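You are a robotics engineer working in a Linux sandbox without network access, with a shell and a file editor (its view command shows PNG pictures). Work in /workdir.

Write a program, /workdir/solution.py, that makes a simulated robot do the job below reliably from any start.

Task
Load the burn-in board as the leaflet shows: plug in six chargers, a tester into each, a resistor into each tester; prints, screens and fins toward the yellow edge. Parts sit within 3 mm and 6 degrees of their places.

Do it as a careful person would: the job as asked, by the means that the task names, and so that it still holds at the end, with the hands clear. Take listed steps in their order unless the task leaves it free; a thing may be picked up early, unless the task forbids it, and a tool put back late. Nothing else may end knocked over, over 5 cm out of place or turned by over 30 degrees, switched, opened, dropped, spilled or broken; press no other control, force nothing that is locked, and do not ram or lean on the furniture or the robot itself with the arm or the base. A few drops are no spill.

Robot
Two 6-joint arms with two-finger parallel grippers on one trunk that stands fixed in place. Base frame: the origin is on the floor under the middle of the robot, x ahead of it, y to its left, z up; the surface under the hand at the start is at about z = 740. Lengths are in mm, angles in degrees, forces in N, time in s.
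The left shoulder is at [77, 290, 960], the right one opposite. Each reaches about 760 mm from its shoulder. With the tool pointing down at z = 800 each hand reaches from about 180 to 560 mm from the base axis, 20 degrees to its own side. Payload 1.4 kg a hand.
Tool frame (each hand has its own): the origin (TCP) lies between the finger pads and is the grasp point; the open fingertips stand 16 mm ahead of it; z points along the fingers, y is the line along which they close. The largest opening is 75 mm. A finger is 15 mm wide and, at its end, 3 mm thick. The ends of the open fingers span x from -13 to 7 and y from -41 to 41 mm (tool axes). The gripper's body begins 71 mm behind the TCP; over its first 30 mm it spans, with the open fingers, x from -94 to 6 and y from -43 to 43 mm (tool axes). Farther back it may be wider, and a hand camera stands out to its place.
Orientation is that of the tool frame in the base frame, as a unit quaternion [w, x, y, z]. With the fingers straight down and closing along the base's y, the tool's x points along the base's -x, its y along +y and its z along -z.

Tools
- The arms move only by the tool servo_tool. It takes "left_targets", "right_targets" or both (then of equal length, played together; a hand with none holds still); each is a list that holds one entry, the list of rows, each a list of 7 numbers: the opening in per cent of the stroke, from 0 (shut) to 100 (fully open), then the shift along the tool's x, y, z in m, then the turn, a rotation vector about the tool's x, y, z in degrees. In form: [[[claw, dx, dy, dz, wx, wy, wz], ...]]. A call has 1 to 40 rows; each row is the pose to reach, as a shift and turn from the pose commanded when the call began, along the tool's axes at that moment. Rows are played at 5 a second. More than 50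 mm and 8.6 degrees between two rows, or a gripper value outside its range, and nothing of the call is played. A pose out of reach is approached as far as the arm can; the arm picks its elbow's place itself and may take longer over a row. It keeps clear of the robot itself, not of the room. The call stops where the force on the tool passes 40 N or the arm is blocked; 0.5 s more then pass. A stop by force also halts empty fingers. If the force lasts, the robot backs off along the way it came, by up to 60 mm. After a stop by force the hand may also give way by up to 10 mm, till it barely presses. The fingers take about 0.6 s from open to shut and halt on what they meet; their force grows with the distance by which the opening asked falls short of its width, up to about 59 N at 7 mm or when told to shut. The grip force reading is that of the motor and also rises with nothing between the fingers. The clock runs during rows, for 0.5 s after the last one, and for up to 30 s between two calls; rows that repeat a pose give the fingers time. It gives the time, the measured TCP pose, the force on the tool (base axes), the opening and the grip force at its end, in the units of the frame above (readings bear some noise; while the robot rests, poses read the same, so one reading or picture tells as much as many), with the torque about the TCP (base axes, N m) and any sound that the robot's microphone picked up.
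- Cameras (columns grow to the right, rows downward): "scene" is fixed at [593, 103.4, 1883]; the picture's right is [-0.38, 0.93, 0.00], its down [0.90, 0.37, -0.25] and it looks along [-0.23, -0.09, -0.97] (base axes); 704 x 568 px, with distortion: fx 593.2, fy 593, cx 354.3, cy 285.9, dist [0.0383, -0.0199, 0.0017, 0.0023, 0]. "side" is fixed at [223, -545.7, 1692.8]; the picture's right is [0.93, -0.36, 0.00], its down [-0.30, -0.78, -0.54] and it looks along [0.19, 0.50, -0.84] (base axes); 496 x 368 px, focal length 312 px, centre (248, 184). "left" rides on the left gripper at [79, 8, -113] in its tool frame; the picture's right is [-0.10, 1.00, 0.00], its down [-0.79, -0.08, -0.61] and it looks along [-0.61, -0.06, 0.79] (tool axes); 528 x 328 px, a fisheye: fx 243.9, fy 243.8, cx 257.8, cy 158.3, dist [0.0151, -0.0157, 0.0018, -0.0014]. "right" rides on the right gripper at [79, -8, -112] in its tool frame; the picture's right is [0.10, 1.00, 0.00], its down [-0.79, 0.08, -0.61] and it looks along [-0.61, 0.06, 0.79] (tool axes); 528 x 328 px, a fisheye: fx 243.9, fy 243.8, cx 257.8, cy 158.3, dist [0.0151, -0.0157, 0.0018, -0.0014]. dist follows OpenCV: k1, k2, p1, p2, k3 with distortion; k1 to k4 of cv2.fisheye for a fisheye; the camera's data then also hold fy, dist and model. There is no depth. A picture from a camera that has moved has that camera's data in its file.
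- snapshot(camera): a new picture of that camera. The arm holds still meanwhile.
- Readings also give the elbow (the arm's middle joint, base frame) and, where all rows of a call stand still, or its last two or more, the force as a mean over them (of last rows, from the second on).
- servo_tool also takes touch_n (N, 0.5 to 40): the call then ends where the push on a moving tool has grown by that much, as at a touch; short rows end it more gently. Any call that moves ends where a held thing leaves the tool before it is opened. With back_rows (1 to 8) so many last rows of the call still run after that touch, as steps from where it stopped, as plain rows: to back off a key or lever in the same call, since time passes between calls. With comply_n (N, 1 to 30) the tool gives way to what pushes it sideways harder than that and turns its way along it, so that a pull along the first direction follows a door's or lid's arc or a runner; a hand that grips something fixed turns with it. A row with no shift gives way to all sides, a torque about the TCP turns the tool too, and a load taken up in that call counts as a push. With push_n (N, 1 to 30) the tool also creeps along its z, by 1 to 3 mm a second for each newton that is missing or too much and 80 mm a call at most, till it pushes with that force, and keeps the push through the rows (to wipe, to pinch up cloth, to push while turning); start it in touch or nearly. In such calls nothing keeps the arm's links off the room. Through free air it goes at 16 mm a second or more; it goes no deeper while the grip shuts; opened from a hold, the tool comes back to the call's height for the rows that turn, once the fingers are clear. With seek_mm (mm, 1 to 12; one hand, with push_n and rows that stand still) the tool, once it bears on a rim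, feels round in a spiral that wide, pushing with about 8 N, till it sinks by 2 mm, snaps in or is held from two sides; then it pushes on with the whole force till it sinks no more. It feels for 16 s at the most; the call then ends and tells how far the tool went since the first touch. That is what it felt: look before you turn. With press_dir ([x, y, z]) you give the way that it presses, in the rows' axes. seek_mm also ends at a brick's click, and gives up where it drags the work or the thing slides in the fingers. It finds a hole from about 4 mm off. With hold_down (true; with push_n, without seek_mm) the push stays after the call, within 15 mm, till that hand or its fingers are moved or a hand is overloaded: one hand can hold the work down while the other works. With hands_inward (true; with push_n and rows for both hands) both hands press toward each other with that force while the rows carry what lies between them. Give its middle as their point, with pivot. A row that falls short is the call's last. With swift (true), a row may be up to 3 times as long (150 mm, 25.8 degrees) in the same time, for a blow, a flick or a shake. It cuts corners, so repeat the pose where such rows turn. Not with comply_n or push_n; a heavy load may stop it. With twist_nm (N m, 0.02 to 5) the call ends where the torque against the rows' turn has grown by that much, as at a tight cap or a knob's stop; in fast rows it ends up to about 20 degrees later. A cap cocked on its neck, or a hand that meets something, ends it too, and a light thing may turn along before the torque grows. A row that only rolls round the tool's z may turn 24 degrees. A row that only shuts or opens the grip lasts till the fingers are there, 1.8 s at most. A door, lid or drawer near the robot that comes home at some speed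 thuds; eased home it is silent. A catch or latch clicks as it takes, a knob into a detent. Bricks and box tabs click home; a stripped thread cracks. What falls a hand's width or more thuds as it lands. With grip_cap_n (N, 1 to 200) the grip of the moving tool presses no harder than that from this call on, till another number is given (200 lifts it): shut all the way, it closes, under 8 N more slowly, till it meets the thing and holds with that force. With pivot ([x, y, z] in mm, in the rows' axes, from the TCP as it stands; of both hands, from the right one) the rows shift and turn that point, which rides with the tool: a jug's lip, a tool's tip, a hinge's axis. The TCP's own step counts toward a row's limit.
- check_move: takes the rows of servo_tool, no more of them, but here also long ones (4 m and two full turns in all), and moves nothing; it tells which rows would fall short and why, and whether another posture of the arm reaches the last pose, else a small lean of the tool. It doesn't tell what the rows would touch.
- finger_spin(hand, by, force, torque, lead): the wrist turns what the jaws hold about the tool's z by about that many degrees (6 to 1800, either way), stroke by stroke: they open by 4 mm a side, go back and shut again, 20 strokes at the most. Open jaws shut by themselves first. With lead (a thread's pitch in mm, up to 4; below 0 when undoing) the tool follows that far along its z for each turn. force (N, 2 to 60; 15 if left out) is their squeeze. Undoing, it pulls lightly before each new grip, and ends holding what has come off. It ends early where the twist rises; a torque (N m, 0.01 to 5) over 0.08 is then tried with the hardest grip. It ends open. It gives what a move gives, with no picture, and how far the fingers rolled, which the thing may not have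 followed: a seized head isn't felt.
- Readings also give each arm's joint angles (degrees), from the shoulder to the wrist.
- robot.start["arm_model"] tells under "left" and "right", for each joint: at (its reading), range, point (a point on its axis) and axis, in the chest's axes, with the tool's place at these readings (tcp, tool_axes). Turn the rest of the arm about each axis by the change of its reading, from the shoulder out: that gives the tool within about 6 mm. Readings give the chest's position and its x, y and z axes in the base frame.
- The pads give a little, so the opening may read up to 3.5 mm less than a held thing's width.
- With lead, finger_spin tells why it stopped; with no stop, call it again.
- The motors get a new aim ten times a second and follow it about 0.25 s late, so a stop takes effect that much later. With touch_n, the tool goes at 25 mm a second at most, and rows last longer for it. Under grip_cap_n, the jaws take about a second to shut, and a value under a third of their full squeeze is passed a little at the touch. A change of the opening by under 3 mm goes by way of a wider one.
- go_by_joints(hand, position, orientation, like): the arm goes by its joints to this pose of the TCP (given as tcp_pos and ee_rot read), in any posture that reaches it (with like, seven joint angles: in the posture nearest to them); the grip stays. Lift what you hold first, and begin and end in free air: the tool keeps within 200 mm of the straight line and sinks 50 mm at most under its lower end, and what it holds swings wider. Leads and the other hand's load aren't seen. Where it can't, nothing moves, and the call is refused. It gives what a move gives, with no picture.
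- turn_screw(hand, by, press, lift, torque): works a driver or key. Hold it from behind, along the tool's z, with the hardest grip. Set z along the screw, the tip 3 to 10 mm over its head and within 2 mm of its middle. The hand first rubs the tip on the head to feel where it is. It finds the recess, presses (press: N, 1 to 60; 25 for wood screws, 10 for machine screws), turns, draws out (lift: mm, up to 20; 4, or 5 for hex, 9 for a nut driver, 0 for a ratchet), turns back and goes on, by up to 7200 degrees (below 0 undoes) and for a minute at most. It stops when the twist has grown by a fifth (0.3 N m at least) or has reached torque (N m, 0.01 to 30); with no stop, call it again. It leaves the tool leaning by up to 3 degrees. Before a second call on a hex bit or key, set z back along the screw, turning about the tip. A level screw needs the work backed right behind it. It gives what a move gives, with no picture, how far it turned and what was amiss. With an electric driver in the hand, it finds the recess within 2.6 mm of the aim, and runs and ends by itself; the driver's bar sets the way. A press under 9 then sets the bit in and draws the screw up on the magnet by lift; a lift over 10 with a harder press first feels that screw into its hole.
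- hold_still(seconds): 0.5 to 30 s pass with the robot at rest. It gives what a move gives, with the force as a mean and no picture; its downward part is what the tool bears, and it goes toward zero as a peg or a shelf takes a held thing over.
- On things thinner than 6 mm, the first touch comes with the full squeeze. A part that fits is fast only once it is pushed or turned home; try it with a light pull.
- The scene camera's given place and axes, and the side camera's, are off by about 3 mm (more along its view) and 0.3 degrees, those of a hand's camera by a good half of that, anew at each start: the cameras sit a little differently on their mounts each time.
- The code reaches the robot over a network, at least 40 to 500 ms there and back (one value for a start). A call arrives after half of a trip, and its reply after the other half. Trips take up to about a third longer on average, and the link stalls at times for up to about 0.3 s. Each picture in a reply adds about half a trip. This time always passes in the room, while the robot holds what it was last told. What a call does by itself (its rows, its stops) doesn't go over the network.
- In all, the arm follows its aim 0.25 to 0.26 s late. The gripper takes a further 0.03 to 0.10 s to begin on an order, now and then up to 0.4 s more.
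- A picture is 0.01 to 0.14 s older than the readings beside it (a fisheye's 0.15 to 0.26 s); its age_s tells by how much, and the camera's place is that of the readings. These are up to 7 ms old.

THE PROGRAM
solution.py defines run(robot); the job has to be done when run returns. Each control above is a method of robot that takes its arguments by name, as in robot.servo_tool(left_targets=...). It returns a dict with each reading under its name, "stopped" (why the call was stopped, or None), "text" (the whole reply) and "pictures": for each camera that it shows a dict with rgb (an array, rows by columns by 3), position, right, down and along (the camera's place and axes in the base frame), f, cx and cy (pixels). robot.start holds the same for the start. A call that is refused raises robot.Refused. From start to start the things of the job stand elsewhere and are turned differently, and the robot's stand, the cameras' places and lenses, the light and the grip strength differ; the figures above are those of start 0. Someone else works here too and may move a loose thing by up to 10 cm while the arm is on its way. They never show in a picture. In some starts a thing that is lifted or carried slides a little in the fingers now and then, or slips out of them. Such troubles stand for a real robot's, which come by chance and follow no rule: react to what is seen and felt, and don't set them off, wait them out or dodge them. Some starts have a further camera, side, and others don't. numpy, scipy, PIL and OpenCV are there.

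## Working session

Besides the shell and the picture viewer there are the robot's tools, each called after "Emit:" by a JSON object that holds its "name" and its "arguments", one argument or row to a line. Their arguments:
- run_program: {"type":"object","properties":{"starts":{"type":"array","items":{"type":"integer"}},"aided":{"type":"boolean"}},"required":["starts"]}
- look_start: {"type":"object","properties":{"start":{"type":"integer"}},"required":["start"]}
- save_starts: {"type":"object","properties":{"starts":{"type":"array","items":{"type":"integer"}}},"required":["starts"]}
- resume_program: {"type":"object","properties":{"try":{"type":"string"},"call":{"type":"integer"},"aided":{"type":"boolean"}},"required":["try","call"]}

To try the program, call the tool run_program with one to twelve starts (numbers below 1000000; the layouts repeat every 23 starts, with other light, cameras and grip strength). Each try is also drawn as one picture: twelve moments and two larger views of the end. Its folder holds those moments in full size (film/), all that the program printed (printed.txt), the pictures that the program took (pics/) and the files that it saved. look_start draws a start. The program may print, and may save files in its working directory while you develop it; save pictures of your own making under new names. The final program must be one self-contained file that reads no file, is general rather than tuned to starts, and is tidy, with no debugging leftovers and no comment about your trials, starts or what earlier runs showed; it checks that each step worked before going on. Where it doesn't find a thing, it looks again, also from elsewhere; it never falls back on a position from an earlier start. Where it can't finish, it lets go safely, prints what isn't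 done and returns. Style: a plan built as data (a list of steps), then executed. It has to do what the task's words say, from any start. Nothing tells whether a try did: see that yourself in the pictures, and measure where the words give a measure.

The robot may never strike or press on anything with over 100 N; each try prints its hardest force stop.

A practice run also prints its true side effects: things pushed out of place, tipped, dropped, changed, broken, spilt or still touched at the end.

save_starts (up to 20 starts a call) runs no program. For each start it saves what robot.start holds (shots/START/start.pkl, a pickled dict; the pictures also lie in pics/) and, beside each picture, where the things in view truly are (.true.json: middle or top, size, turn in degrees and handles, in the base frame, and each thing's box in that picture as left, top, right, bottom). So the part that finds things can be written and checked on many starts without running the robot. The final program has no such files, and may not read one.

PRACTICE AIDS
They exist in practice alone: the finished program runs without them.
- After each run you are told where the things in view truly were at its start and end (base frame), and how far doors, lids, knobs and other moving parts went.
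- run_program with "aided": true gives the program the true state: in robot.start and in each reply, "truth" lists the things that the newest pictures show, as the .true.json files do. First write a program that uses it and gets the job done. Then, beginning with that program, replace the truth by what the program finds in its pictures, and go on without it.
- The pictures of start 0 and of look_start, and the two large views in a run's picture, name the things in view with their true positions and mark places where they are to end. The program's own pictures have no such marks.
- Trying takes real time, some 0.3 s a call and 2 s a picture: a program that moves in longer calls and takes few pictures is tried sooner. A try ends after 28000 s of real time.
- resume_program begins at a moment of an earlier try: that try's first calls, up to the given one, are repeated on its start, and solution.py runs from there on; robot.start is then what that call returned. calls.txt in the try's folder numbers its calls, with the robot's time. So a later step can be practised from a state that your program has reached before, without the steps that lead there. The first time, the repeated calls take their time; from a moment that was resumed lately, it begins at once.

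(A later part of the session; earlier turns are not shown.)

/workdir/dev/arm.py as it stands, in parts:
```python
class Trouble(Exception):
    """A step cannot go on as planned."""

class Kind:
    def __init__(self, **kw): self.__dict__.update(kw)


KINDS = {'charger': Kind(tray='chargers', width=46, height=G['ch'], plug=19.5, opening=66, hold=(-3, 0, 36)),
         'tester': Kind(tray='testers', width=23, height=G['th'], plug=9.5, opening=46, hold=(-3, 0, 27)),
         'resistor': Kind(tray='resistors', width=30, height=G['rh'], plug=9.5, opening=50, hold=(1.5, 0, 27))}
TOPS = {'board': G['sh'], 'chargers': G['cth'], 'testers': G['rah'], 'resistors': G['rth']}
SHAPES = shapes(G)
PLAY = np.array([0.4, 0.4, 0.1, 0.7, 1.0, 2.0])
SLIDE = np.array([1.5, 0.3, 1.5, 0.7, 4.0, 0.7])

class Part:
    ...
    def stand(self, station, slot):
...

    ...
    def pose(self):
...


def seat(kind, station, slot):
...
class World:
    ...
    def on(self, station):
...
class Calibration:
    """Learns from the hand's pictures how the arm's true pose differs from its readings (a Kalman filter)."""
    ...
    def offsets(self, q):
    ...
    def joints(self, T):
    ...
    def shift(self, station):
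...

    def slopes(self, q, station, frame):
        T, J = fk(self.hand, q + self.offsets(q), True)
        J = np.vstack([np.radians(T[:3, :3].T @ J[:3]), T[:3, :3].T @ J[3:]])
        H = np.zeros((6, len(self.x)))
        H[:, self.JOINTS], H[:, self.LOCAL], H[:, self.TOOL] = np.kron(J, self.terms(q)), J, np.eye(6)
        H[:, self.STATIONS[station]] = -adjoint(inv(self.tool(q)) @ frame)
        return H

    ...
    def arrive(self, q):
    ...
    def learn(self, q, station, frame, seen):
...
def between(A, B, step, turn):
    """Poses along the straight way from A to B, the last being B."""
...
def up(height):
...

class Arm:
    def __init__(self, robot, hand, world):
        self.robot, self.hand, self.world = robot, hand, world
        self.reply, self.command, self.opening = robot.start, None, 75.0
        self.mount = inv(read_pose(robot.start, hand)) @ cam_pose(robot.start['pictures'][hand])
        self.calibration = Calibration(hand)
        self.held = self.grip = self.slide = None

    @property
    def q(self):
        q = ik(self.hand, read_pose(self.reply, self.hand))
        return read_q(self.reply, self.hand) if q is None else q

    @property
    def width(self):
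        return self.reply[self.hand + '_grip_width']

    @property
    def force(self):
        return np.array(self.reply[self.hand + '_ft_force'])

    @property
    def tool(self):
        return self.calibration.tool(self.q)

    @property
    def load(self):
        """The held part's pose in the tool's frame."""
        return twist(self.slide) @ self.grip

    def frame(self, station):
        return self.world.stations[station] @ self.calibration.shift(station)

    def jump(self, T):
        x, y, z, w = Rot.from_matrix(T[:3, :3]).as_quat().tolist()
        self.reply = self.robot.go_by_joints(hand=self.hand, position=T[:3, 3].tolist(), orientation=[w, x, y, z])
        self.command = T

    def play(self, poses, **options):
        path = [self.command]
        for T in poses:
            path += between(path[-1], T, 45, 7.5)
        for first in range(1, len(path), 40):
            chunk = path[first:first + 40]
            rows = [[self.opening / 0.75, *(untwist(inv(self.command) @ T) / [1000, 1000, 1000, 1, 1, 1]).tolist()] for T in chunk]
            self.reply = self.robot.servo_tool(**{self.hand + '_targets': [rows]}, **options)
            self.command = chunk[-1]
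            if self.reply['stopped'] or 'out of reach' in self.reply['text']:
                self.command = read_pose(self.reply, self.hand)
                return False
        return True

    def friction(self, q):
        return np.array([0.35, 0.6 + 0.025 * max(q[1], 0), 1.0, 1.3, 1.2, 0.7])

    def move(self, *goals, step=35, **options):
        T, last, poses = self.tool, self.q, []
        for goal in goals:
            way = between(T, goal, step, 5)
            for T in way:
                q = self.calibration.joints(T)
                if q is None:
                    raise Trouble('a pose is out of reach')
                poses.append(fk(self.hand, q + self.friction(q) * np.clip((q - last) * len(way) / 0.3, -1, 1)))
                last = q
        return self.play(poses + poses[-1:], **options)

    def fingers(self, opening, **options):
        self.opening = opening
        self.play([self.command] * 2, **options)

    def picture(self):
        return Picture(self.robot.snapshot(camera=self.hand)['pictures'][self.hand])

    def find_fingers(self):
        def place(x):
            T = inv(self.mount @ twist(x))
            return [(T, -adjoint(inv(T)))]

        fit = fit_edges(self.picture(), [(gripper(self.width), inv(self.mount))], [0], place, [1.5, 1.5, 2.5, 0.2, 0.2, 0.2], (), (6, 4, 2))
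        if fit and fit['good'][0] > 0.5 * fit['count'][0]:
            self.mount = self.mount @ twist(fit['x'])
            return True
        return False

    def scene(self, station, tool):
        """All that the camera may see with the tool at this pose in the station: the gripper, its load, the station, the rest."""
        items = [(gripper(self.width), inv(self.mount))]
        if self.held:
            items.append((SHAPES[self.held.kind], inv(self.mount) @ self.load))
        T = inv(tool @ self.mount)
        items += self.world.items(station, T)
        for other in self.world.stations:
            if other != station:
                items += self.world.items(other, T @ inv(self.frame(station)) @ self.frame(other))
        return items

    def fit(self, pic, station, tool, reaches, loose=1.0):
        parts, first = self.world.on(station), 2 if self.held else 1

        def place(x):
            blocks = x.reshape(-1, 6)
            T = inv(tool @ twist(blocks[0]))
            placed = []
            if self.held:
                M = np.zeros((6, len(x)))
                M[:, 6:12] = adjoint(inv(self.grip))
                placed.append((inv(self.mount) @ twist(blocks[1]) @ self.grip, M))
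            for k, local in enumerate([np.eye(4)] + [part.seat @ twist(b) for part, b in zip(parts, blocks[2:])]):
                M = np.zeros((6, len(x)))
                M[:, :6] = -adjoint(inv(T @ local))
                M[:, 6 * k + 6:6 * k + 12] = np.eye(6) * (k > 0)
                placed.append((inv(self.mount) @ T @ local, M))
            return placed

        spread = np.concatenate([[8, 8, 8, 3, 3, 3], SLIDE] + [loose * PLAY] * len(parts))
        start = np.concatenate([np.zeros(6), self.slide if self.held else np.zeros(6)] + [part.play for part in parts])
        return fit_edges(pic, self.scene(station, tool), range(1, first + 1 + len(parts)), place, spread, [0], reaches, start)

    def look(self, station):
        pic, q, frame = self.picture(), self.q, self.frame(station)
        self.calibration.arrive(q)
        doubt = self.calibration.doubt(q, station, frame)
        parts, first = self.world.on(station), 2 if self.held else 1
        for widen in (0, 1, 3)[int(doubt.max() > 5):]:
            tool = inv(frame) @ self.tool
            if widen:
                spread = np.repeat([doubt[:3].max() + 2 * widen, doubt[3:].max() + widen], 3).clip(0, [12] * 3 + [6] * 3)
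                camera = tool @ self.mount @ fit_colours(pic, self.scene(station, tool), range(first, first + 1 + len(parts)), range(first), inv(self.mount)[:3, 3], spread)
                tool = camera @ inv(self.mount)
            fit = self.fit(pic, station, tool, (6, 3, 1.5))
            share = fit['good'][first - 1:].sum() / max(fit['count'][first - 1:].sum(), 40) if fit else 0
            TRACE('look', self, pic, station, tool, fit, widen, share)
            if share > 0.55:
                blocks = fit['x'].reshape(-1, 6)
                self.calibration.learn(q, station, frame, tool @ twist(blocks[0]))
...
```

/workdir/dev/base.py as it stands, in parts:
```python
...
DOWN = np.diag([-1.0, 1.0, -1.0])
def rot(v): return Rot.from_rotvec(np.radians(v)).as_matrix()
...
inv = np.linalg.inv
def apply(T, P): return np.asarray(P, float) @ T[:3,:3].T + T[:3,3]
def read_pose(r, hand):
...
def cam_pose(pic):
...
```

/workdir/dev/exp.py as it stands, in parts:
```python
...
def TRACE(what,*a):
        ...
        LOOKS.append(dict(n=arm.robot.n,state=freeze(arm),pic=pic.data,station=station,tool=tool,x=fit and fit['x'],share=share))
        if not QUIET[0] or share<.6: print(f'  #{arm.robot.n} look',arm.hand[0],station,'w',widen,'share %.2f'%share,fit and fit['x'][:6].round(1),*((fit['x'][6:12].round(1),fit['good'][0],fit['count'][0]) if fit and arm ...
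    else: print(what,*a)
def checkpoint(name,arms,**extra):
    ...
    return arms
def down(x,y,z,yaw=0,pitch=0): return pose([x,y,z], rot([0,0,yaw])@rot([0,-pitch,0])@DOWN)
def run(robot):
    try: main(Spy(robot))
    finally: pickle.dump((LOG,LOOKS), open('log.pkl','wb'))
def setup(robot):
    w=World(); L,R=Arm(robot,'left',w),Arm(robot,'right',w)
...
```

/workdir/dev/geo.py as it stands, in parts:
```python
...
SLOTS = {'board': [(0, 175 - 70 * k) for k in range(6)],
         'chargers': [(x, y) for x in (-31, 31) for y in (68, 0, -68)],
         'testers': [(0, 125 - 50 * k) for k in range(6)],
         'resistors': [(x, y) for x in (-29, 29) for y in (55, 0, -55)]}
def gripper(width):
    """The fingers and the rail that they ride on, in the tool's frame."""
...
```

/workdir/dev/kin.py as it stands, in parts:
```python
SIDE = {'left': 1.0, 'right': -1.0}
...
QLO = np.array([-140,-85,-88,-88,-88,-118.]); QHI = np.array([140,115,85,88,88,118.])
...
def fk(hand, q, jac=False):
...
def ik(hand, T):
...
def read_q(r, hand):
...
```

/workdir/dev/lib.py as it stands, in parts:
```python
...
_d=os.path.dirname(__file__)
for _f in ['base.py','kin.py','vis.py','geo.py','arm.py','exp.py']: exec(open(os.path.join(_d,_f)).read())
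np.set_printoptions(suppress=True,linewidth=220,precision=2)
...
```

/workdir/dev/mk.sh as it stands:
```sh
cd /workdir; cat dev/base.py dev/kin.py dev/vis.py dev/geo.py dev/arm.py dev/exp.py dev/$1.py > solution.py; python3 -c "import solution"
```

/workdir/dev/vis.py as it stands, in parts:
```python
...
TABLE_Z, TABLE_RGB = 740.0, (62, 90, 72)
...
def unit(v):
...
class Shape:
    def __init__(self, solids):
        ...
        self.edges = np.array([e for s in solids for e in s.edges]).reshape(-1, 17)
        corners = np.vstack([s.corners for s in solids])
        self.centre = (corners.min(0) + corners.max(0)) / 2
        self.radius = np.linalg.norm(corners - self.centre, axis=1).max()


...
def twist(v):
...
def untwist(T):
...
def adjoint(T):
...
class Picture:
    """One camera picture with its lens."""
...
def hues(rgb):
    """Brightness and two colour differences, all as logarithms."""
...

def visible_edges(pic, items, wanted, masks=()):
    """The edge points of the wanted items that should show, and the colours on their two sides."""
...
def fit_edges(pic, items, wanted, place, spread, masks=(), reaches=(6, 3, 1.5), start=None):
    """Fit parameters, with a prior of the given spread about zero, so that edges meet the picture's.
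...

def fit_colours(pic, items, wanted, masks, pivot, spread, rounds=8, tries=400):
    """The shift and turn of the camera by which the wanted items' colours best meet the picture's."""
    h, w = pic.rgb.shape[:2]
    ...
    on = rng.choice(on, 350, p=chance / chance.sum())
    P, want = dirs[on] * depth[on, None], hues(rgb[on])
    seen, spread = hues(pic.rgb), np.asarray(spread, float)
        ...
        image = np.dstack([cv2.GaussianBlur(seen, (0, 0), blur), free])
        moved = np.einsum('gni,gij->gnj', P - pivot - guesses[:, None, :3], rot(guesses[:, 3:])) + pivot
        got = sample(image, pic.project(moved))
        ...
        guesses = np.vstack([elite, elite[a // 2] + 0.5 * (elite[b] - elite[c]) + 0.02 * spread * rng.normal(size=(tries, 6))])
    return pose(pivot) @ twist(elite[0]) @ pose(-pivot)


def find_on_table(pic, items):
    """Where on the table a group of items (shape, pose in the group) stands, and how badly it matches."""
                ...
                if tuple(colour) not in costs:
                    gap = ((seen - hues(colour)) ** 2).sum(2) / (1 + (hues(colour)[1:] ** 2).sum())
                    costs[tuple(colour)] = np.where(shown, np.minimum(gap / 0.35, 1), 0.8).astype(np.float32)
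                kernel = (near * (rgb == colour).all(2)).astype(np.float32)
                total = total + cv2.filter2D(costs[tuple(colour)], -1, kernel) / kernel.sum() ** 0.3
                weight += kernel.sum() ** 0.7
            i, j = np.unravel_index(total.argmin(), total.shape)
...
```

View /workdir/tmp/a.png

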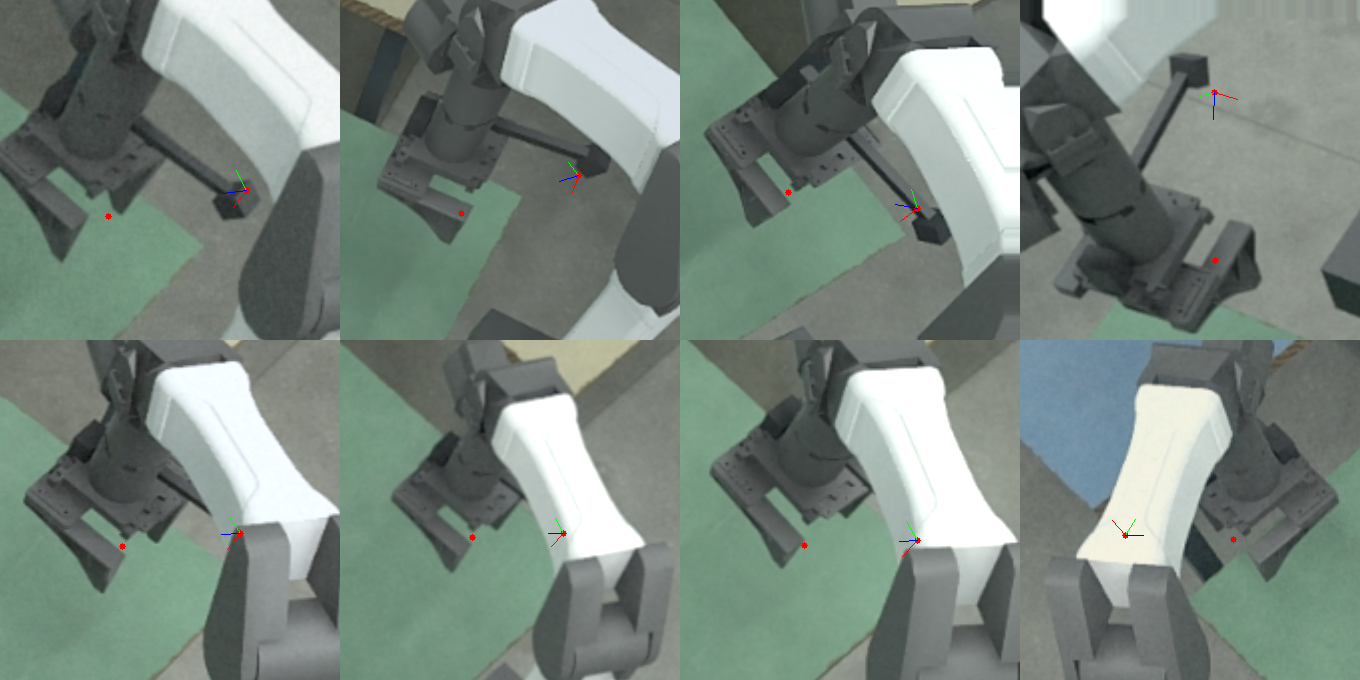

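View /workdir/runs/008_start0/film.png

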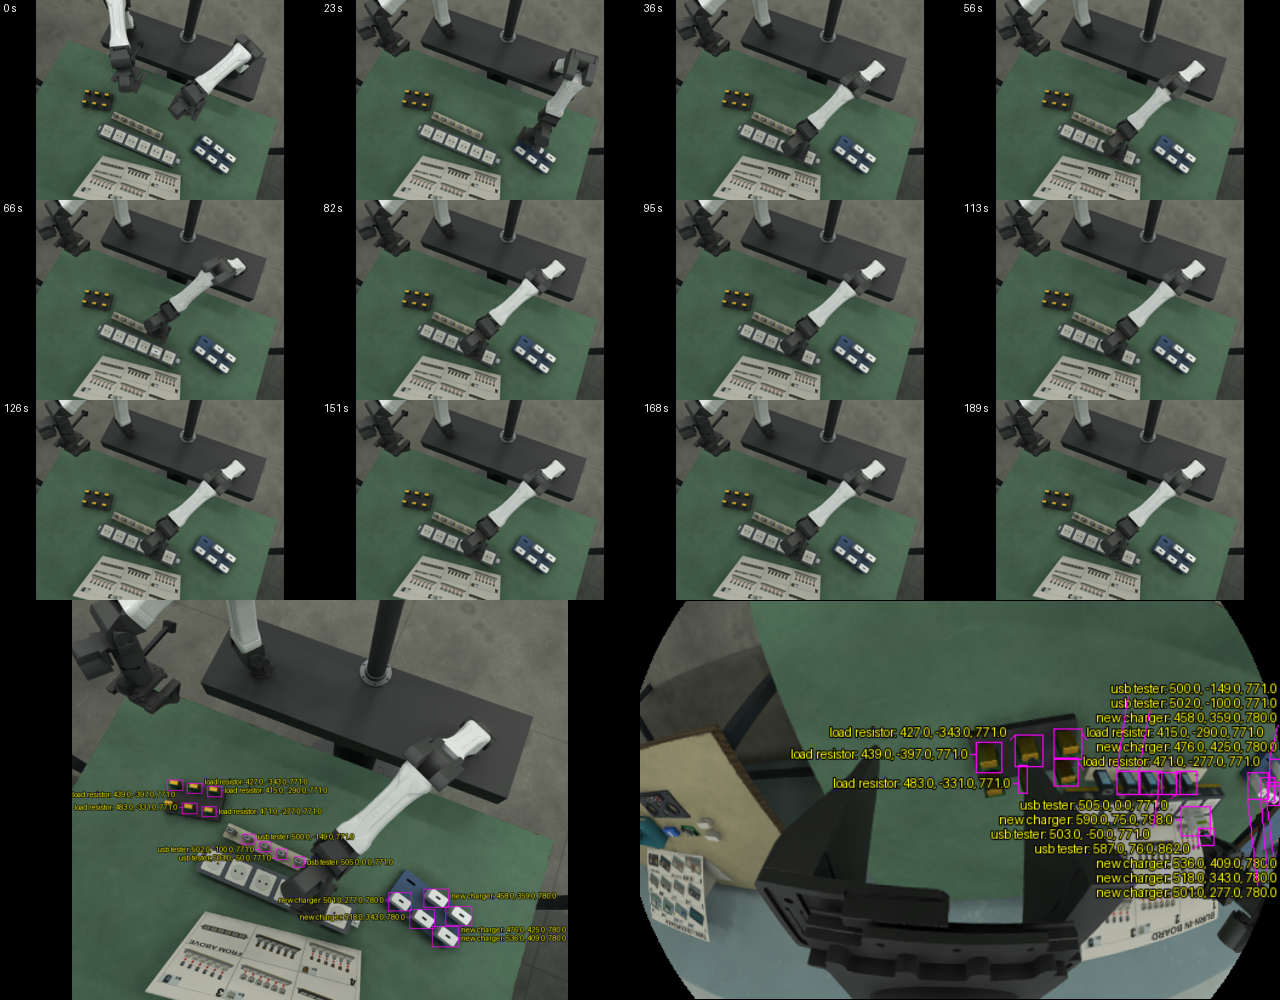

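```bash
cd /workdir && python3 - <<'E'
s=open('dev/vis.py').read()
s=s.replace("kernel.sum() ** 0.3","kernel.sum() ** 0.5").replace("kernel.sum() ** 0.7","kernel.sum() ** 0.5")
s=s.replace("""                    gap = ((seen - hues(colour)) ** 2).sum(2) / (1 + (hues(colour)[1:] ** 2).sum())
""","""                    gap = mismatch(seen, hues(colour))
""")
s=s.replace('''def visible_edges(''','''def mismatch(seen, want):
    """How far hues are from the expected ones; a vivid colour is given more room, since gloss pales it."""
    vivid = (want[..., 1:] ** 2).sum(-1, keepdims=True)
    return ((seen - want) ** 2 / (1 + vivid * [4, 1.5, 1.5])).sum(-1)


def visible_edges(''')
s=s.replace("""    P, want = dirs[on] * depth[on, None], hues(rgb[on])""","""    P, want = apply(inv(frame), dirs[on] * depth[on, None]), hues(rgb[on])""")
s=s.replace("masks, pivot, spread, rounds=8, tries=400)","masks, frame, spread, rounds=8, tries=400)")
s=s.replace("The shift and turn of the camera by which the wanted items' colours best meet the picture's.","The twist of the wanted items, in the given frame, by which their colours best meet the picture's.")
s=s.replace("moved = np.einsum('gni,gij->gnj', P - pivot - guesses[:, None, :3], rot(guesses[:, 3:])) + pivot","moved = apply(frame, P @ rot(-guesses[:, 3:]) + guesses[:, None, :3])")
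s=s.replace("return pose(pivot) @ twist(elite[0]) @ pose(-pivot)","return twist(elite[0])")
open('dev/vis.py','w').write(s)
s=open('dev/arm.py').read()
s=s.replace("opening=66, hold=(-3, 0, 36)","opening=59, hold=(-3, 0, 37)").replace("opening=46, hold","opening=41, hold").replace("opening=50, hold","opening=46, hold")
s=s.replace("SLIDE = np.array([1.5, 0.3, 1.5, 0.7, 4.0, 0.7])","CREEP, SLIDE = np.array([0.4, 0.2, 0.4, 0.5, 1.0, 0.5]), np.array([5, 0.5, 5, 1, 10, 2.0])")
s=s[:s.index("class Arm:")]+'''class Arm:
    STIFFNESS = np.array([80, 80, 80, 18, 18, 18])

    def __init__(self, robot, hand, world):
        self.robot, self.hand, self.world = robot, hand, world
        self.reply, self.command, self.opening = robot.start, None, 75.0
        self.mount = inv(read_pose(robot.start, hand)) @ cam_pose(robot.start['pictures'][hand])
        self.calibration = Calibration(hand)
        self.breakaway = np.full((2, 2), 2.1)
        self.held = self.grip = self.load = None

    @property
    def q(self):
        q = ik(self.hand, read_pose(self.reply, self.hand))
        return read_q(self.reply, self.hand) if q is None else q

    @property
    def width(self):
        return self.reply[self.hand + '_grip_width']

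    @property
    def force(self):
        return np.array(self.reply[self.hand + '_ft_force'])

    @property
    def tool(self):
        return self.calibration.tool(self.q)

    def frame(self, station):
        return self.world.stations[station] @ self.calibration.shift(station)

    def jump(self, T):
        x, y, z, w = Rot.from_matrix(T[:3, :3]).as_quat().tolist()
        self.reply = self.robot.go_by_joints(hand=self.hand, position=T[:3, 3].tolist(), orientation=[w, x, y, z])
        self.command = T

    def play(self, poses, **options):
        path = [self.command]
        for T in poses:
            path += between(path[-1], T, 45, 7.5)
        for first in range(1, len(path), 40):
            chunk = path[first:first + 40]
            rows = [[self.opening / 0.75, *(untwist(inv(self.command) @ T) / [1000, 1000, 1000, 1, 1, 1]).tolist()] for T in chunk]
            self.reply = self.robot.servo_tool(**{self.hand + '_targets': [rows]}, **options)
            self.command = chunk[-1]
            if self.reply['stopped'] or 'out of reach' in self.reply['text']:
                self.command = read_pose(self.reply, self.hand)
                TRACE('STOP', self.reply['stopped'])
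                return False
        return True

    def friction(self, q):
        return np.array([0.35, 0.6 + 0.025 * max(q[1], 0), 1.0, 1.3, 1.2, 0.7])

    def move(self, *goals, step=35, **options):
        T, last, poses = self.tool, self.q, []
        for goal in goals:
            way = between(T, goal, step, 5)
            for T in way:
                q = self.calibration.joints(T)
                if q is None:
                    raise Trouble('a pose is out of reach')
                poses.append(fk(self.hand, q + SAG + self.friction(q) * np.clip((q - last) * len(way) / 0.3, -1, 1)))
                last = q
        return self.play(poses + poses[-1:], **options)

    def levers(self, point):
        """How far a point of the tool goes for a degree of each joint."""
        J = fk(self.hand, self.q + self.calibration.offsets(self.q), True)[1]
        return np.radians(J[:3] + np.cross(J[3:].T, self.tool[:3, :3] @ point).T)

    def nudge(self, point, target, way, tolerance):
        """Pulse the wrist until a point of the tool lies on the line through the target along the given way."""
        flat = np.c_[np.eye(2), -np.asarray(way)[:2] / way[2]]
        for _ in range(10):
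            miss = flat @ (target - apply(self.tool, point))
            if np.linalg.norm(miss) < tolerance:
                break
            q, to_joints = self.q, inv(flat @ self.levers(point)[:, 3:5])
            wanted = np.clip(to_joints @ miss, -0.9, 0.9)
            used, kind = abs(wanted) > 0.13 * tolerance, ([0, 1], (wanted > 0).astype(int))
            pulse = used * (np.sign(wanted) * self.breakaway[kind] + 1.8 * wanted)
            self.play([fk(self.hand, q + np.r_[0, 0, 0, pulse, 0])] + [fk(self.hand, q)] * 2)
            got = to_joints @ (miss - flat @ (target - apply(self.tool, point)))
            short = (wanted - got) * np.sign(wanted)
            self.breakaway[kind] = np.clip(self.breakaway[kind] + used * 0.4 * short / (abs(wanted) + abs(got) + 0.1), 1, 3.6)

    def press(self, force, sink=0.0):
        """Lower the shoulder by about so many mm, then bear down with about that force."""
        q = self.q
        lever = self.levers(self.load[:3, 3])[2]
        lowered = np.eye(6)[1] * (self.friction(q)[1] - sink / lever[1]) * (sink > 0)
        bearing = np.degrees(np.degrees(-lever) * force / 1000 / self.STIFFNESS)
        steps = [lowered * k for k in (0.7, 0.85, 1, 1.1) if sink] + [lowered + bearing * k for k in (0.6, 0.85, 1, 1)]
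        self.play([fk(self.hand, q + step) for step in steps])
        return 'snap' in str(self.reply.get('heard'))

    def fingers(self, opening):
        self.play([fk(self.hand, self.q)])
        self.opening = opening
        self.play([self.command] * 2)

    def picture(self):
        return Picture(self.robot.snapshot(camera=self.hand)['pictures'][self.hand])

    def find_fingers(self):
        def place(x):
            T = inv(self.mount @ twist(x))
            return [(T, -adjoint(inv(T)))]

        fit = fit_edges(self.picture(), [(gripper(self.width), inv(self.mount))], [0], place, [1.5, 1.5, 2.5, 0.2, 0.2, 0.2], (), (6, 4, 2))
        TRACE('fingers', fit and (fit['x'].round(1), fit['good'], fit['count']))
        if fit and fit['good'][0] > 0.5 * fit['count'][0]:
            self.mount = self.mount @ twist(fit['x'])
            return True
        return False

    def scene(self, station, tool):
        """All that the camera may see with the tool at this pose in the station: the gripper, its load, the station, the rest."""
        items = [(gripper(self.width), inv(self.mount))]
        if self.held:
            items.append((SHAPES[self.held.kind], inv(self.mount) @ self.load))
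        T = inv(tool @ self.mount)
        items += self.world.items(station, T)
        for other in self.world.stations:
            if other != station:
                items += self.world.items(other, T @ inv(self.frame(station)) @ self.frame(other))
        return items

    def fit(self, pic, station, tool, reaches):
        parts, first = self.world.on(station), 2 if self.held else 1

        def place(x):
            blocks = x.reshape(-1, 6)
            T, placed = inv(tool @ twist(blocks[0])), []
            for k, local in enumerate([np.eye(4)] + [part.seat @ twist(b) for part, b in zip(parts, blocks[1:])]):
                M = np.eye(6, len(x), 6 * k)
                M[:, :6] = -adjoint(inv(T @ local))
                placed.append((inv(self.mount) @ T @ local, M))
            return placed

        spread = np.concatenate([[8, 8, 8, 3, 3, 3]] + [PLAY] * len(parts))
        start = np.concatenate([np.zeros(6)] + [part.play for part in parts])
        return fit_edges(pic, self.scene(station, tool), range(first, first + 1 + len(parts)), place, spread, range(first), reaches, start)

    def fit_load(self, pic, items, grip, spread, reaches):
        def place(x):
            return [(inv(self.mount) @ twist(x) @ grip, adjoint(inv(grip)))]

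        return fit_edges(pic, items, [1], place, spread, [0], reaches)

    def track_load(self, pic, items):
        """Find the held part anew, since it may have slid in the fingers."""
        fit = self.fit_load(pic, items, self.grip, CREEP, (1.5, 1.5))
        if share(fit) < 0.6 or (abs(fit['x']) > 1.5 * CREEP).any():
            for grip in (self.load, fit_colours(pic, items, [1], [0], inv(self.mount), SLIDE) @ self.load):
                slid = self.fit_load(pic, items, grip, SLIDE, (4, 2.5, 1.5))
                TRACE('slid?', share(fit), share(slid), slid and untwist(twist(slid['x']) @ grip @ inv(self.grip)))
                if share(slid) > share(fit) + 0.05:
                    self.grip = twist(slid['x']) @ grip
                    fit = dict(slid, x=np.zeros(6))
        if share(fit) < 0.35:
            raise Trouble(f'the {self.held.kind} does not show between the fingers')
        self.load = twist(fit['x']) @ self.grip
        return fit

    def look(self, station):
        pic, q, frame = self.picture(), self.q, self.frame(station)
        self.calibration.arrive(q)
        doubt = self.calibration.doubt(q, station, frame)
        parts, first = self.world.on(station), 2 if self.held else 1
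        for widen in (0, 1, 3)[int(doubt.max() > 5):]:
            tool = inv(frame) @ self.tool
            if widen:
                spread = np.repeat([min(doubt[:3].max() + 2 * widen, 12), min(doubt[3:].max() + widen, 6)], 3)
                tool = tool @ inv(fit_colours(pic, self.scene(station, tool), range(first, first + 1 + len(parts)), range(first), inv(self.mount), spread))
            fit = self.fit(pic, station, tool, (6, 3, 1.5))
            TRACE('look', self, pic, station, tool, fit, widen, share(fit))
            if share(fit) > (0.55 if widen == 3 else 0.68):
                blocks = fit['x'].reshape(-1, 6)
                self.calibration.learn(q, station, frame, tool @ twist(blocks[0]))
                for part, play in zip(parts, blocks[1:]):
                    part.play = play
                if self.held:
                    TRACE('load', self.track_load(pic, self.scene(station, tool @ twist(blocks[0]))))
                return [part for part, good, count in zip(parts, fit['good'][1:], fit['count'][1:]) if count > 40 and good < 0.3 * count]
        raise Lost(station)
'''
s=s.replace('''class Kind:''','''class Lost(Trouble):
    """A station is not where it was."""


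def share(fit):
    return fit['good'].sum() / max(fit['count'].sum(), 40) if fit else 0


SAG = np.array([0, -0.2, -0.2, 0, 0, 0])


class Kind:''')
s=s.replace('''    def slopes(self''','''    def forget(self, station):
        k = self.STATIONS[station]
        self.x[k] = self.cov[k] = self.cov[:, k] = 0
        self.cov[k, k] = np.diag(self.STATION_SPREAD ** 2)

    def slopes(self''')
open('dev/arm.py','w').write(s)
s=open('dev/exp.py').read()
s=s[:s.index("def setup(robot)")]
s=s.replace("""fit and fit['x'][:6].round(1),*((fit['x'][6:12].round(1),fit['good'][0],fit['count'][0]) if fit and arm.held else ()))
    else: print(what,*a)""","""fit and untwist(inv(inv(arm.frame(station))@arm.tool)@tool@twist(fit['x'][:6])).round(1),fit and (fit['good']/np.maximum(fit['count'],1)).round(1))
    elif what=='load':
        if not QUIET[0]: print('    load %.2f'%globals()['share'](a[0]),a[0]['x'].round(1))
    elif what=='at': print(f'#{a[0].robot.n}',a[1],np.round(a[2],1),'F',a[0].force,'w',a[0].width,a[0].reply.get('heard',''))
    elif what=='step': checkpoint('s%d'%a[0].robot.n,list(a[0].arms.values()),job={k:v for k,v in a[0].__dict__.items() if k not in('robot','arms','world')}); print('STEP',*a[1:])
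    else: print(what,*a)""")
s=s.replace("def down(x,y,z,yaw=0,pitch=0): return pose([x,y,z], rot([0,0,yaw])@rot([0,-pitch,0])@DOWN)\n","")
open('dev/exp.py','w').write(s)
E
cat > dev/job.py <<'E'


def grasp(kind, pitch):
    """The tool's pose in a part's frame: pitched forward, the fingers on its two sides."""
    return pose(KINDS[kind].hold, rot([0, -pitch, 0]) @ DOWN)


def outline(opening):
    """Points on the fingers, the gripper's body and the camera, in the tool's frame."""
    w = opening / 2
    lines = [((2, w + 3, 15), (6, w + 8, -11)), ((6, w + 8, -11), (8, w + 29, -58)), ((8, w + 29, -58), (-60, w + 22, -68)),
             ((2, w, 15), (-62, w, -68)), ((8, w + 29, -68), (10, 0, -68)), ((8, 45, -70), (8, 45, -100)), ((8, 0, -125), (90, 0, -125)),
             ((89, 20, -105), (89, 0, -105)), ((89, 20, -105), (105, 20, -126)), ((-94, 45, -71), (8, 45, -71))]
    points = np.vstack([np.linspace(a, b, 8) for a, b in lines])
    return np.vstack([points, points * [1, -1, 1]])


def clearance(points, items):
    gap = points[:, 2].min() - TABLE_Z
    for shape, T in items:
        outside = abs(apply(inv(T), points) - shape.centre) - shape.half
        gap = min(gap, (np.linalg.norm(outside.clip(0), axis=1) + outside.max(1).clip(None, 0)).min())
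    return gap


class Job:
    def __init__(self, robot):
        self.robot, self.world = robot, World()
        self.arms = {hand: Arm(robot, hand, self.world) for hand in SIDE}

    def rest(self, arm):
        return pose([270, 450 * SIDE[arm.hand], 980], rot([0, -15, 0]) @ DOWN)

    def survey(self, names):
        pic = Picture(self.robot.snapshot(camera='scene')['pictures']['scene'])
        for name in names:
            self.world.stations[name], cost = find_on_table(pic, self.world.items(name))
            TRACE('found', name, untwist(self.world.stations[name])[[0, 1, 5]], cost)
            for arm in self.arms.values():
                arm.calibration.forget(name)

    def prepare(self):
        for arm in self.arms.values():
            arm.jump(self.rest(arm))
            arm.find_fingers()
        self.survey(SLOTS)

    def strain(self, arm, part, T, pitch):
        """How awkward it is to hold the part at this pose with this pitch: 0 is easy, over 1 is too much."""
        tool, worst = T @ grasp(part.kind, pitch), 0
        for height in (0, 45):
            q = arm.calibration.joints(up(height) @ tool)
            if q is None:
                return 9
            worst = max(worst, (-25 - q[2]) / 35, 1.3 - np.minimum(q - QLO, QHI - q).min() / 20)
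        others = [(SHAPES[name], frame) for name, frame in self.world.stations.items()]
        others += [(SHAPES[p.kind], self.world.stations[p.station] @ p.seat) for p in self.world.parts if p.station and p is not part]
        points = outline(part.spec.opening)
        return max(worst, 1.1 - clearance(apply(tool, points[points[:, 2] < -30]), others) / 15)

    def best_pitch(self, arm, part, *places):
        poses = [self.world.stations[station] @ seat(part.kind, station, slot) for station, slot in places]
        return min((max(self.strain(arm, part, T, pitch) for T in poses) + ((pitch - 33) / 45) ** 2, pitch) for pitch in range(15, 64, 3))

    def plan(self):
        steps, start = [], [(part.station, part.slot) for part in self.world.parts]
        arms = list(self.arms.values())
        for kind, spec in KINDS.items():
            side = np.sign(self.world.stations[spec.tray][1, 3])
            for socket in range(6)[::-1 if side > 0 else 1]:
                goal = 'board', socket
                waiting = [part for part in self.world.parts if part.kind == kind and part.station == spec.tray]
                front = min(part.seat[0, 3] for part in waiting)
                waiting = [part for part in waiting if part.seat[0, 3] == front and (kind != 'tester' or part.slot == socket)]
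                routes = []
                for part in waiting:
                    source = part.station, part.slot
                    for arm, other in (arms, arms[::-1]):
                        if self.best_pitch(arm, part, source)[0] > 3:
                            continue
                        routes.append((self.best_pitch(arm, part, source, goal)[0], part, [(arm, goal, True)]))
                        shelf = {'charger': 'board', 'resistor': 'testers', 'tester': 'testers'}[kind]
                        for slot in set(range(6)) - {p.slot for p in self.world.on(shelf)}:
                            via = shelf, slot
                            if via != goal:
                                cost = max(self.best_pitch(arm, part, source, via)[0], self.best_pitch(other, part, via, goal)[0])
                                routes.append((max(cost + 0.1, 0.6 + 0.1 * cost), part, [(arm, via, False), (other, goal, True)]))
                cost, part, legs = min(routes, key=lambda route: route[0])
                for arm, place, home in legs:
                    steps.append((arm.hand, self.world.parts.index(part), place, home, self.best_pitch(arm, part, (part.station, part.slot), place)))
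                    part.stand(*place)
        for part, place in zip(self.world.parts, start):
            part.stand(*place)
        return steps

    def gate(self, arm, T):
        """The pose at travelling height from which a working pose is approached."""
        tallest = max(TABLE_Z + part.seat[2, 3] + part.spec.height for part in self.world.parts if part.station)
        below = arm.held.spec.hold[2] + arm.held.spec.plug if arm.held else 25
        rise = max(tallest + below + 30 - T[2, 3], 0)
        return pose([*(-0.5 * rise * unit(T[:2, 2])), rise]) @ T

    def travel(self, arm, goal):
        return arm.move(self.gate(arm, arm.tool), goal)

    def park(self, arm):
        if np.linalg.norm((arm.command - self.rest(arm))[:3, 3]) > 60:
            self.travel(arm, self.rest(arm))

    def pick(self, arm, part, pitch):
        station = part.station

        def goal(height=0):
            return up(height) @ arm.frame(station) @ part.pose @ grasp(part.kind, pitch)

        def miss():
            return untwist(inv(arm.frame(station) @ part.pose @ pose(part.spec.hold)) @ arm.tool @ inv(grasp(part.kind, pitch)) @ pose(part.spec.hold))

        arm.opening = part.spec.opening
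        self.travel(arm, self.gate(arm, goal(60)))
        if arm.look(station):
            raise Lost(station)
        arm.move(goal(38))
        if arm.look(station):
            raise Lost(station)
        TRACE('at', arm, 'above', miss())
        arm.nudge(np.zeros(3), goal()[:3, 3], [0, 0, 1], 2.5)
        arm.move(goal(), step=12)
        arm.look(station)
        TRACE('at', arm, 'down', miss())
        if abs(miss()[2]) > 3.5:
            arm.move(goal())
        arm.nudge(np.zeros(3), goal()[:3, 3], [0, 0, 1], 0.9)
        arm.fingers(0)
        arm.look(station)
        TRACE('at', arm, 'shut', miss())
        if not -5 < arm.width - part.spec.width < 2:
            raise Trouble(f'the fingers did not shut on the {part.kind}')
        arm.grip = arm.load = inv(arm.tool) @ arm.frame(station) @ part.pose
        arm.held, part.station = part, None
        arm.move(up(part.spec.plug + 25) @ arm.tool, step=9)

    def plug(self, arm, station, slot, home):
        part = arm.held
        tip = np.array([0, 0, -part.spec.plug])

        def goal():
            below = [p for p in self.world.on(station) if p.slot == slot]
            return arm.frame(station) @ (below[-1].pose @ up(below[-1].spec.height) if below else seat(part.kind, station, slot))

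        def hover(gap):
            return goal() @ up(part.spec.plug + gap) @ inv(arm.load)

        def miss():
            return untwist(inv(goal()) @ arm.tool @ arm.load @ pose(tip))

        self.travel(arm, self.gate(arm, hover(35)))
        arm.look(station)
        arm.move(hover(22))
        arm.look(station)
        for aim in (0, 0, 0.8, -0.8, 0, 1.5, -1.5, 0):
            for _ in range(5):
                off = miss()
                if not 1.5 < off[2] < 11 or np.linalg.norm(off[:2]) > 8 or abs(off[3:]).max() > 2.5:
                    arm.move(hover(6), step=6)
                way = arm.levers(apply(arm.load, tip))[:, 1]
                target = apply(goal(), [aim, 0, 0])
                arm.nudge(apply(arm.load, tip), target, way, 0.3)
                arm.look(station)
                gap = apply(arm.tool @ arm.load, tip) - target
                TRACE('at', arm, 'hover', np.r_[(gap - way * gap[2] / way[2])[:2], miss()[2:]])
                if np.linalg.norm(gap - way * gap[2] / way[2]) < 0.6:
                    break
            snapped = arm.press(5, max(gap[2], 0) + 2)
            arm.look(station)
            TRACE('at', arm, 'landed', miss())
            if miss()[2] < -1.5 and np.linalg.norm(miss()[:2]) < 2:
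                break
            arm.move(hover(8), step=6)
        else:
            raise Trouble(f'the {part.kind} does not enter')
        for force in (14, 21, 25, 28) if home else ():
            if snapped:
                break
            snapped = arm.press(force)
            TRACE('at', arm, f'press {force}', miss())
        arm.play([fk(arm.hand, arm.q)])
        arm.look(station)
        TRACE('at', arm, 'seated', miss() - np.r_[tip, 0, 0, 0])
        proud = miss()[2] + part.spec.plug
        arm.fingers(part.spec.opening - 2)
        part.stand(station, slot)
        arm.held = None
        if proud > 1.5:
            part.seat = part.seat @ up(proud)
        arm.move(up(42) @ arm.tool, step=12)
        arm.look(station)
        TRACE('play', part.play)

    def transfer(self, hand, index, place, home, _):
        arm, part = self.arms[hand], self.world.parts[index]
        for other in self.arms.values():
            if other is not arm:
                self.park(other)
        for attempt in range(3):
            try:
                cost, pitch = self.best_pitch(arm, part, (part.station, part.slot), place)
                TRACE('pitch', pitch, round(cost, 2))
                self.pick(arm, part, pitch)
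                break
            except Lost:
                TRACE('LOST')
                self.park(arm)
                self.survey([part.station])
        self.plug(arm, *place, home)
E
cat > dev/full.py <<'E'
def main(robot):
    job=Job(robot); job.prepare(); steps=job.plan()
    for k,s in enumerate(steps):
        job.todo=steps[k:]; TRACE('step',job,k,s); job.transfer(*s)
    for a in job.arms.values(): job.park(a)
    print('ALL DONE'+' '*2500)
E
python3 - <<'E'
s=open('/workdir/dev/vis.py').read()
s=s.replace("""        corners = np.vstack([s.corners for s in solids])
        self.centre = (corners.min(0) + corners.max(0)) / 2
""","""        corners = np.vstack([s.corners for s in solids])
        self.centre, self.half = (corners.min(0) + corners.max(0)) / 2, np.ptp(corners, axis=0) / 2
""")
open('/workdir/dev/vis.py','w').write(s)
E
sed -i 's|dev/arm.py dev/exp.py|dev/arm.py dev/job.py dev/exp.py|' dev/mk.sh; sed -i "s/'arm.py','exp.py'/'arm.py','job.py','exp.py'/" dev/lib.py
python3 dev/f4.py | cut -c1-112 > tmp/lay.txt; cat > dev/p1.py <<'E'
from lib import *
import re,types,sys
for line in open('tmp/lay.txt'):
    s=int(line.split()[0]); v=re.findall(r'(-?\d+), *(-?\d+), *(-?\d+)',line)
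    job=Job(types.SimpleNamespace(start=pickle.load(open('shots/0/start.pkl','rb'))))
    for k,p in zip(SLOTS,v): job.world.stations[k]=pose([int(p[0]),int(p[1]),740],rot([0,0,int(p[2])]))
    t=time.time(); st=job.plan()
    print(s,re.findall(r'e\d\d+',line),'%.0fs'%(time.time()-t),' '.join(f"{h[0].upper()}{i%6}>{p[0][0]}{p[1]}:{c[1]}"+(f"({c[0]:.1f})" if c[0]>.5 else '') for h,i,p,home,c in st))
E
python3 dev/p1.py
```

```text
0 [] 17s L0>b2:48 R0>b5:51 L1>b2:48 R1>b4:51 L2>b3:57 L3>b2:48 L5>b1:42 L4>b0:42 L0>b0:36 L1>b1:42 L2>b2:51 R3>b3:45 R4>b4:36 R5>b5:33 R0>t0:42 L0>b0:42 R1>t0:42 L1>b1:48 R2>b2:57 R3>b3:48 R4>b4:42 R5>b5:36
1 ['e11', 'e11'] 17s L1>b2:51 R1>b5:48 L2>b2:51 R2>b4:48 L0>b2:45 R0>b3:51 L3>b2:51 L4>b1:42 L5>b0:42 L0>b0:39 L1>b1:45 L2>b2:54 R3>b3:45 R4>b4:39 R5>b5:33 R0>t0:42 L0>b0:42 R1>t0:42 L1>b1:48 R2>b2:57 R3>b3:51 R4>b4:42 R5>b5:39
2 [] 14s L0>b2:48 R0>b5:51 L1>b2:48 R1>b4:51 L2>b3:60 L3>b2:48 L5>b1:42 L4>b0:42 L0>b0:36 L1>b1:42 L2>b2:51 R3>b3:42 R4>b4:36 R5>b5:33 R0>t0:42 L0>b0:42 R1>t0:48 L1>b1:48 R2>b2:57 R3>b3:51 R4>b4:57 R5>b5:60(1.1)
3 ['e13', 'e13', 'e18'] 16s L0>b2:51 R0>b5:51 L2>b2:51 R2>b4:51 L1>b2:51 R1>b3:51 L3>b2:51 L4>b1:42 L5>b0:42 L0>b0:36 L1>b1:45 R2>b2:51 R3>b3:42 R4>b4:36 R5>b5:33 R0>t0:42 L0>b0:42 R1>t0:42 L1>b1:48 R2>b2:57 R5>b3:48 R4>b4:51 R3>b5:54
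4 [] 21s L0>b1:45 R0>b5:51 L1>b1:45 R1>b4:48 L2>b1:45 R2>b3:48 L3>b2:51(0.5) L4>b1:45 L5>b0:42 L0>b0:39 L1>b1:48 R2>b2:45 R3>b3:39 R4>b4:33 R5>b5:33 R0>t1:42 L0>b0:45 R1>t0:45 L1>b1:54 R2>b2:48 R3>b3:42 R4>b4:42 R5>b5:36
5 ['e10', 'e13'] 16s L0>b2:51 R0>b5:48 L1>b2:51 R1>b4:48 L2>b2:51 R2>b3:48 L3>b2:51 L4>b1:42 L5>b0:42 L0>b0:36 L1>b1:42 R2>b2:51 R3>b3:42 R4>b4:36 R5>b5:33 R0>t0:42 L0>b0:42 R1>t0:42 L1>b1:48 R2>b2:57 R3>b3:48 R4>b4:42 R5>b5:54
6 ['e10'] 17s L0>b2:48 R0>b5:48 L1>b2:48 R1>b4:48 L2>b3:63 L3>b2:48 L4>b1:42 L5>b0:42 L0>b0:36 L1>b1:42 R2>b2:51 R3>b3:42 R4>b4:36 R5>b5:33 R0>t0:39 L0>b0:39 R1>t0:39 L1>b1:48 R2>b2:48(0.6) R3>b3:48 R4>b4:42 R5>b5:36
7 [] 17s L0>b2:48 R0>b5:48 L1>b2:48 R1>b4:48 L2>b3:63 L3>b2:48 L4>b1:42 L5>b0:42 R5>b5:33 R4>b4:36 R3>b3:42 R2>b2:51 L1>b1:42 L0>b0:36 R1>t1:42 L1>b0:39 R0>t1:39 L0>b1:48 R2>b2:57 R3>b3:48 R4>b4:42 R5>b5:36
8 [] 17s L0>b2:48 R0>b5:51 L1>b2:48 R1>b4:51 L2>b3:60 L4>b2:48 L5>b1:42 L3>b0:51 R5>b5:33 R4>b4:36 R3>b3:42 L2>b2:51 L1>b1:42 L0>b0:36 R0>t2:42 L0>b0:39 R1>t2:42 L1>b1:45 R2>b2:57 R3>b3:48 R4>b4:42 R5>b5:36
9 ['e11'] 16s L0>b2:48 R0>b5:48 L1>b2:48 R1>b4:48 L2>b2:45 R2>b3:48 L3>b2:48 L4>b1:42 L5>b0:42 L0>b0:36 L1>b1:42 R2>b2:51 R3>b3:42 R4>b4:36 R5>b5:33 R0>t0:42 L0>b0:39 R1>t0:42 L1>b1:48 R2>b2:57 R3>b3:48 R4>b4:42 R5>b5:36
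10 [] 18s L0>b2:48 R0>b5:48 L1>b2:48 R1>b4:48 L2>b2:48 R2>b3:48 L3>b2:48 L5>b1:42 L4>b0:42 L0>b0:36 L1>b1:42 L2>b2:51 R3>b3:42 R4>b4:36 R5>b5:33 R0>t1:42 L0>b0:39 R1>t1:42 L1>b1:45 R2>b2:57 R3>b3:48 R4>b4:42 R5>b5:36
11 [] 18s L0>b3:51 R0>b5:45 L1>b3:48 R1>b4:45 L2>b3:45 L3>b2:42 L4>b1:42 L5>b0:42 R5>b5:33 R4>b4:39 R3>b3:48 L2>b2:42 L1>b1:36 L0>b0:33 R0>t1:42 L0>b0:36 R1>t1:42 L1>b1:42 R2>t1:36 L2>b2:48 R3>b3:54 R4>b4:45 R5>b5:39
12 [] 16s L0>b2:48 R0>b5:51 L1>b2:48 R1>b4:51 L2>b2:48 R2>b3:48 L3>b2:48 L4>b1:45 L5>b0:45 R5>b5:33 R4>b4:36 R3>b3:42 L2>b2:51 L1>b1:42 L0>b0:36 R0>t3:42 L0>b0:42 R1>t2:45 L1>b1:48 R2>b2:57 R3>b3:48 R4>b4:42 R5>b5:36
13 [] 17s L0>b2:48 R0>b5:48 L1>b2:48 R1>b4:48 L2>b3:60 L3>b2:48 L5>b1:42 L4>b0:42 L0>b0:33 L1>b1:39 L2>b2:51 R3>b3:42 R4>b4:36 R5>b5:33 R0>t1:42 L0>b0:39 R1>t1:42 L1>b1:45 R2>b2:57 R3>b3:48 R4>b4:42 R5>b5:36
14 [] 17s L0>b2:51 R0>b5:48 L1>b2:51 R1>b4:48 L2>b3:63 L3>b2:51 L5>b1:42 L4>b0:42 L0>b0:36 L1>b1:42 R2>b2:51 R3>b3:42 R4>b4:36 R5>b5:33 R0>t1:42 L0>b0:42 R1>t0:45 L1>b1:48 R2>b2:57 R3>b3:48 R4>b4:42 R5>b5:36
15 [] 16s L0>b2:48 R0>b5:51 L1>b2:48 R1>b4:51 L2>b3:60 L3>b2:48 L5>b1:42 L4>b0:42 R5>b5:33 R4>b4:36 R3>b3:45 L2>b2:51 L1>b1:42 L0>b0:36 R0>t3:42 L0>b0:39 R1>t2:45 L1>b1:45 R2>b2:57 R3>b3:48 R4>b4:42 R5>b5:39
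16 ['e17'] 12s R2>b5:63(0.6) L1>b2:51 R1>b4:48 L0>b2:48 R0>b3:48 L3>b2:51 L5>b1:42 L4>b0:42 L0>b0:36 L1>b1:42 R2>b2:51 R3>b3:42 R4>b4:36 R5>b5:33 R1>t2:42 L1>b0:42 R0>t1:42 L0>b1:48 R2>b2:57 R3>b3:48 R4>b4:42 R5>b5:36
17 ['e10', 'e12', 'e12'] 11s L0>b2:51 R0>b5:51 L1>b2:51 R1>b4:51 L2>b3:63(0.5) L3>b2:51 L5>b1:42 L4>b0:42 L0>b0:36 L1>b1:45 L2>b2:54 R3>b3:42 R4>b4:36 R5>b5:33 R0>t1:42 L0>b0:42 R1>t0:48 L1>b1:48 R2>b2:54 R3>b3:48 R4>b4:42 R5>b5:39
18 [] 10s L0>b2:48 R0>b5:51 L1>b2:48 R1>b4:51 L2>b3:63 L3>b2:48 L5>b1:42 L4>b0:42 L0>b0:36 L1>b1:42 L2>b2:51 R3>b3:42 R4>b4:36 R5>b5:33 R0>t0:42 L0>b0:39 R1>t0:42 L1>b1:48 R2>b2:57 R3>b3:48 R4>b4:42 R5>b5:39
19 ['e11', 'e13'] 14s L0>b2:48 R0>b5:48 L1>b2:48 R1>b4:48 L2>b2:48 R2>b3:48 L3>b2:48 L4>b1:42 L5>b0:42 L0>b0:36 L1>b1:45 R2>b2:51 R3>b3:42 R4>b4:36 R5>b5:33 R0>t0:42 L0>b0:42 R1>t0:42 L1>b1:48 R2>b2:57 R3>b3:48 R4>b4:42 R5>b5:39
20 [] 14s L0>b3:54(1.0) R0>b5:51(0.6) L1>b3:54(1.0) R1>b4:51(0.6) L2>b3:54(1.0) L3>b2:51 L4>b1:45 L5>b0:42 R5>b5:45 R4>b4:51 R3>b3:57 L2>b2:57 L1>b1:48 L0>b0:45 R0>t3:42 L0>b0:48 R1>t3:42 L1>b1:54 R2>t2:57 L2>b2:57 R3>b3:60(0.7) R4>b4:57 R5>b5:51
21 [] 18s L2>b2:45 R2>b5:48 L1>b2:45 R1>b4:48 L0>b2:45 R0>b3:48 L3>b2:45 L4>b1:42 L5>b0:42 L0>b0:33 L1>b1:39 L2>b2:48 R3>b3:42 R4>b4:33 R5>b5:33 R0>t1:42 L0>b0:39 R1>t1:42 L1>b1:45 R2>b2:54 R3>b3:45 R4>b4:42 R5>b5:42
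22 [] 17s L0>b2:48 R0>b5:48 L1>b2:48 R1>b4:48 L2>b2:42 R2>b3:51 L3>b2:48 L4>b1:42 L5>b0:42 L0>b0:36 L1>b1:42 L2>b2:51 R3>b3:45 R4>b4:36 R5>b5:33 R1>t0:42 L1>b0:42 R2>t0:42 L2>b1:48 R0>t1:33 L0>b2:57 R4>b3:48 R5>b4:42 R3>b5:45
```

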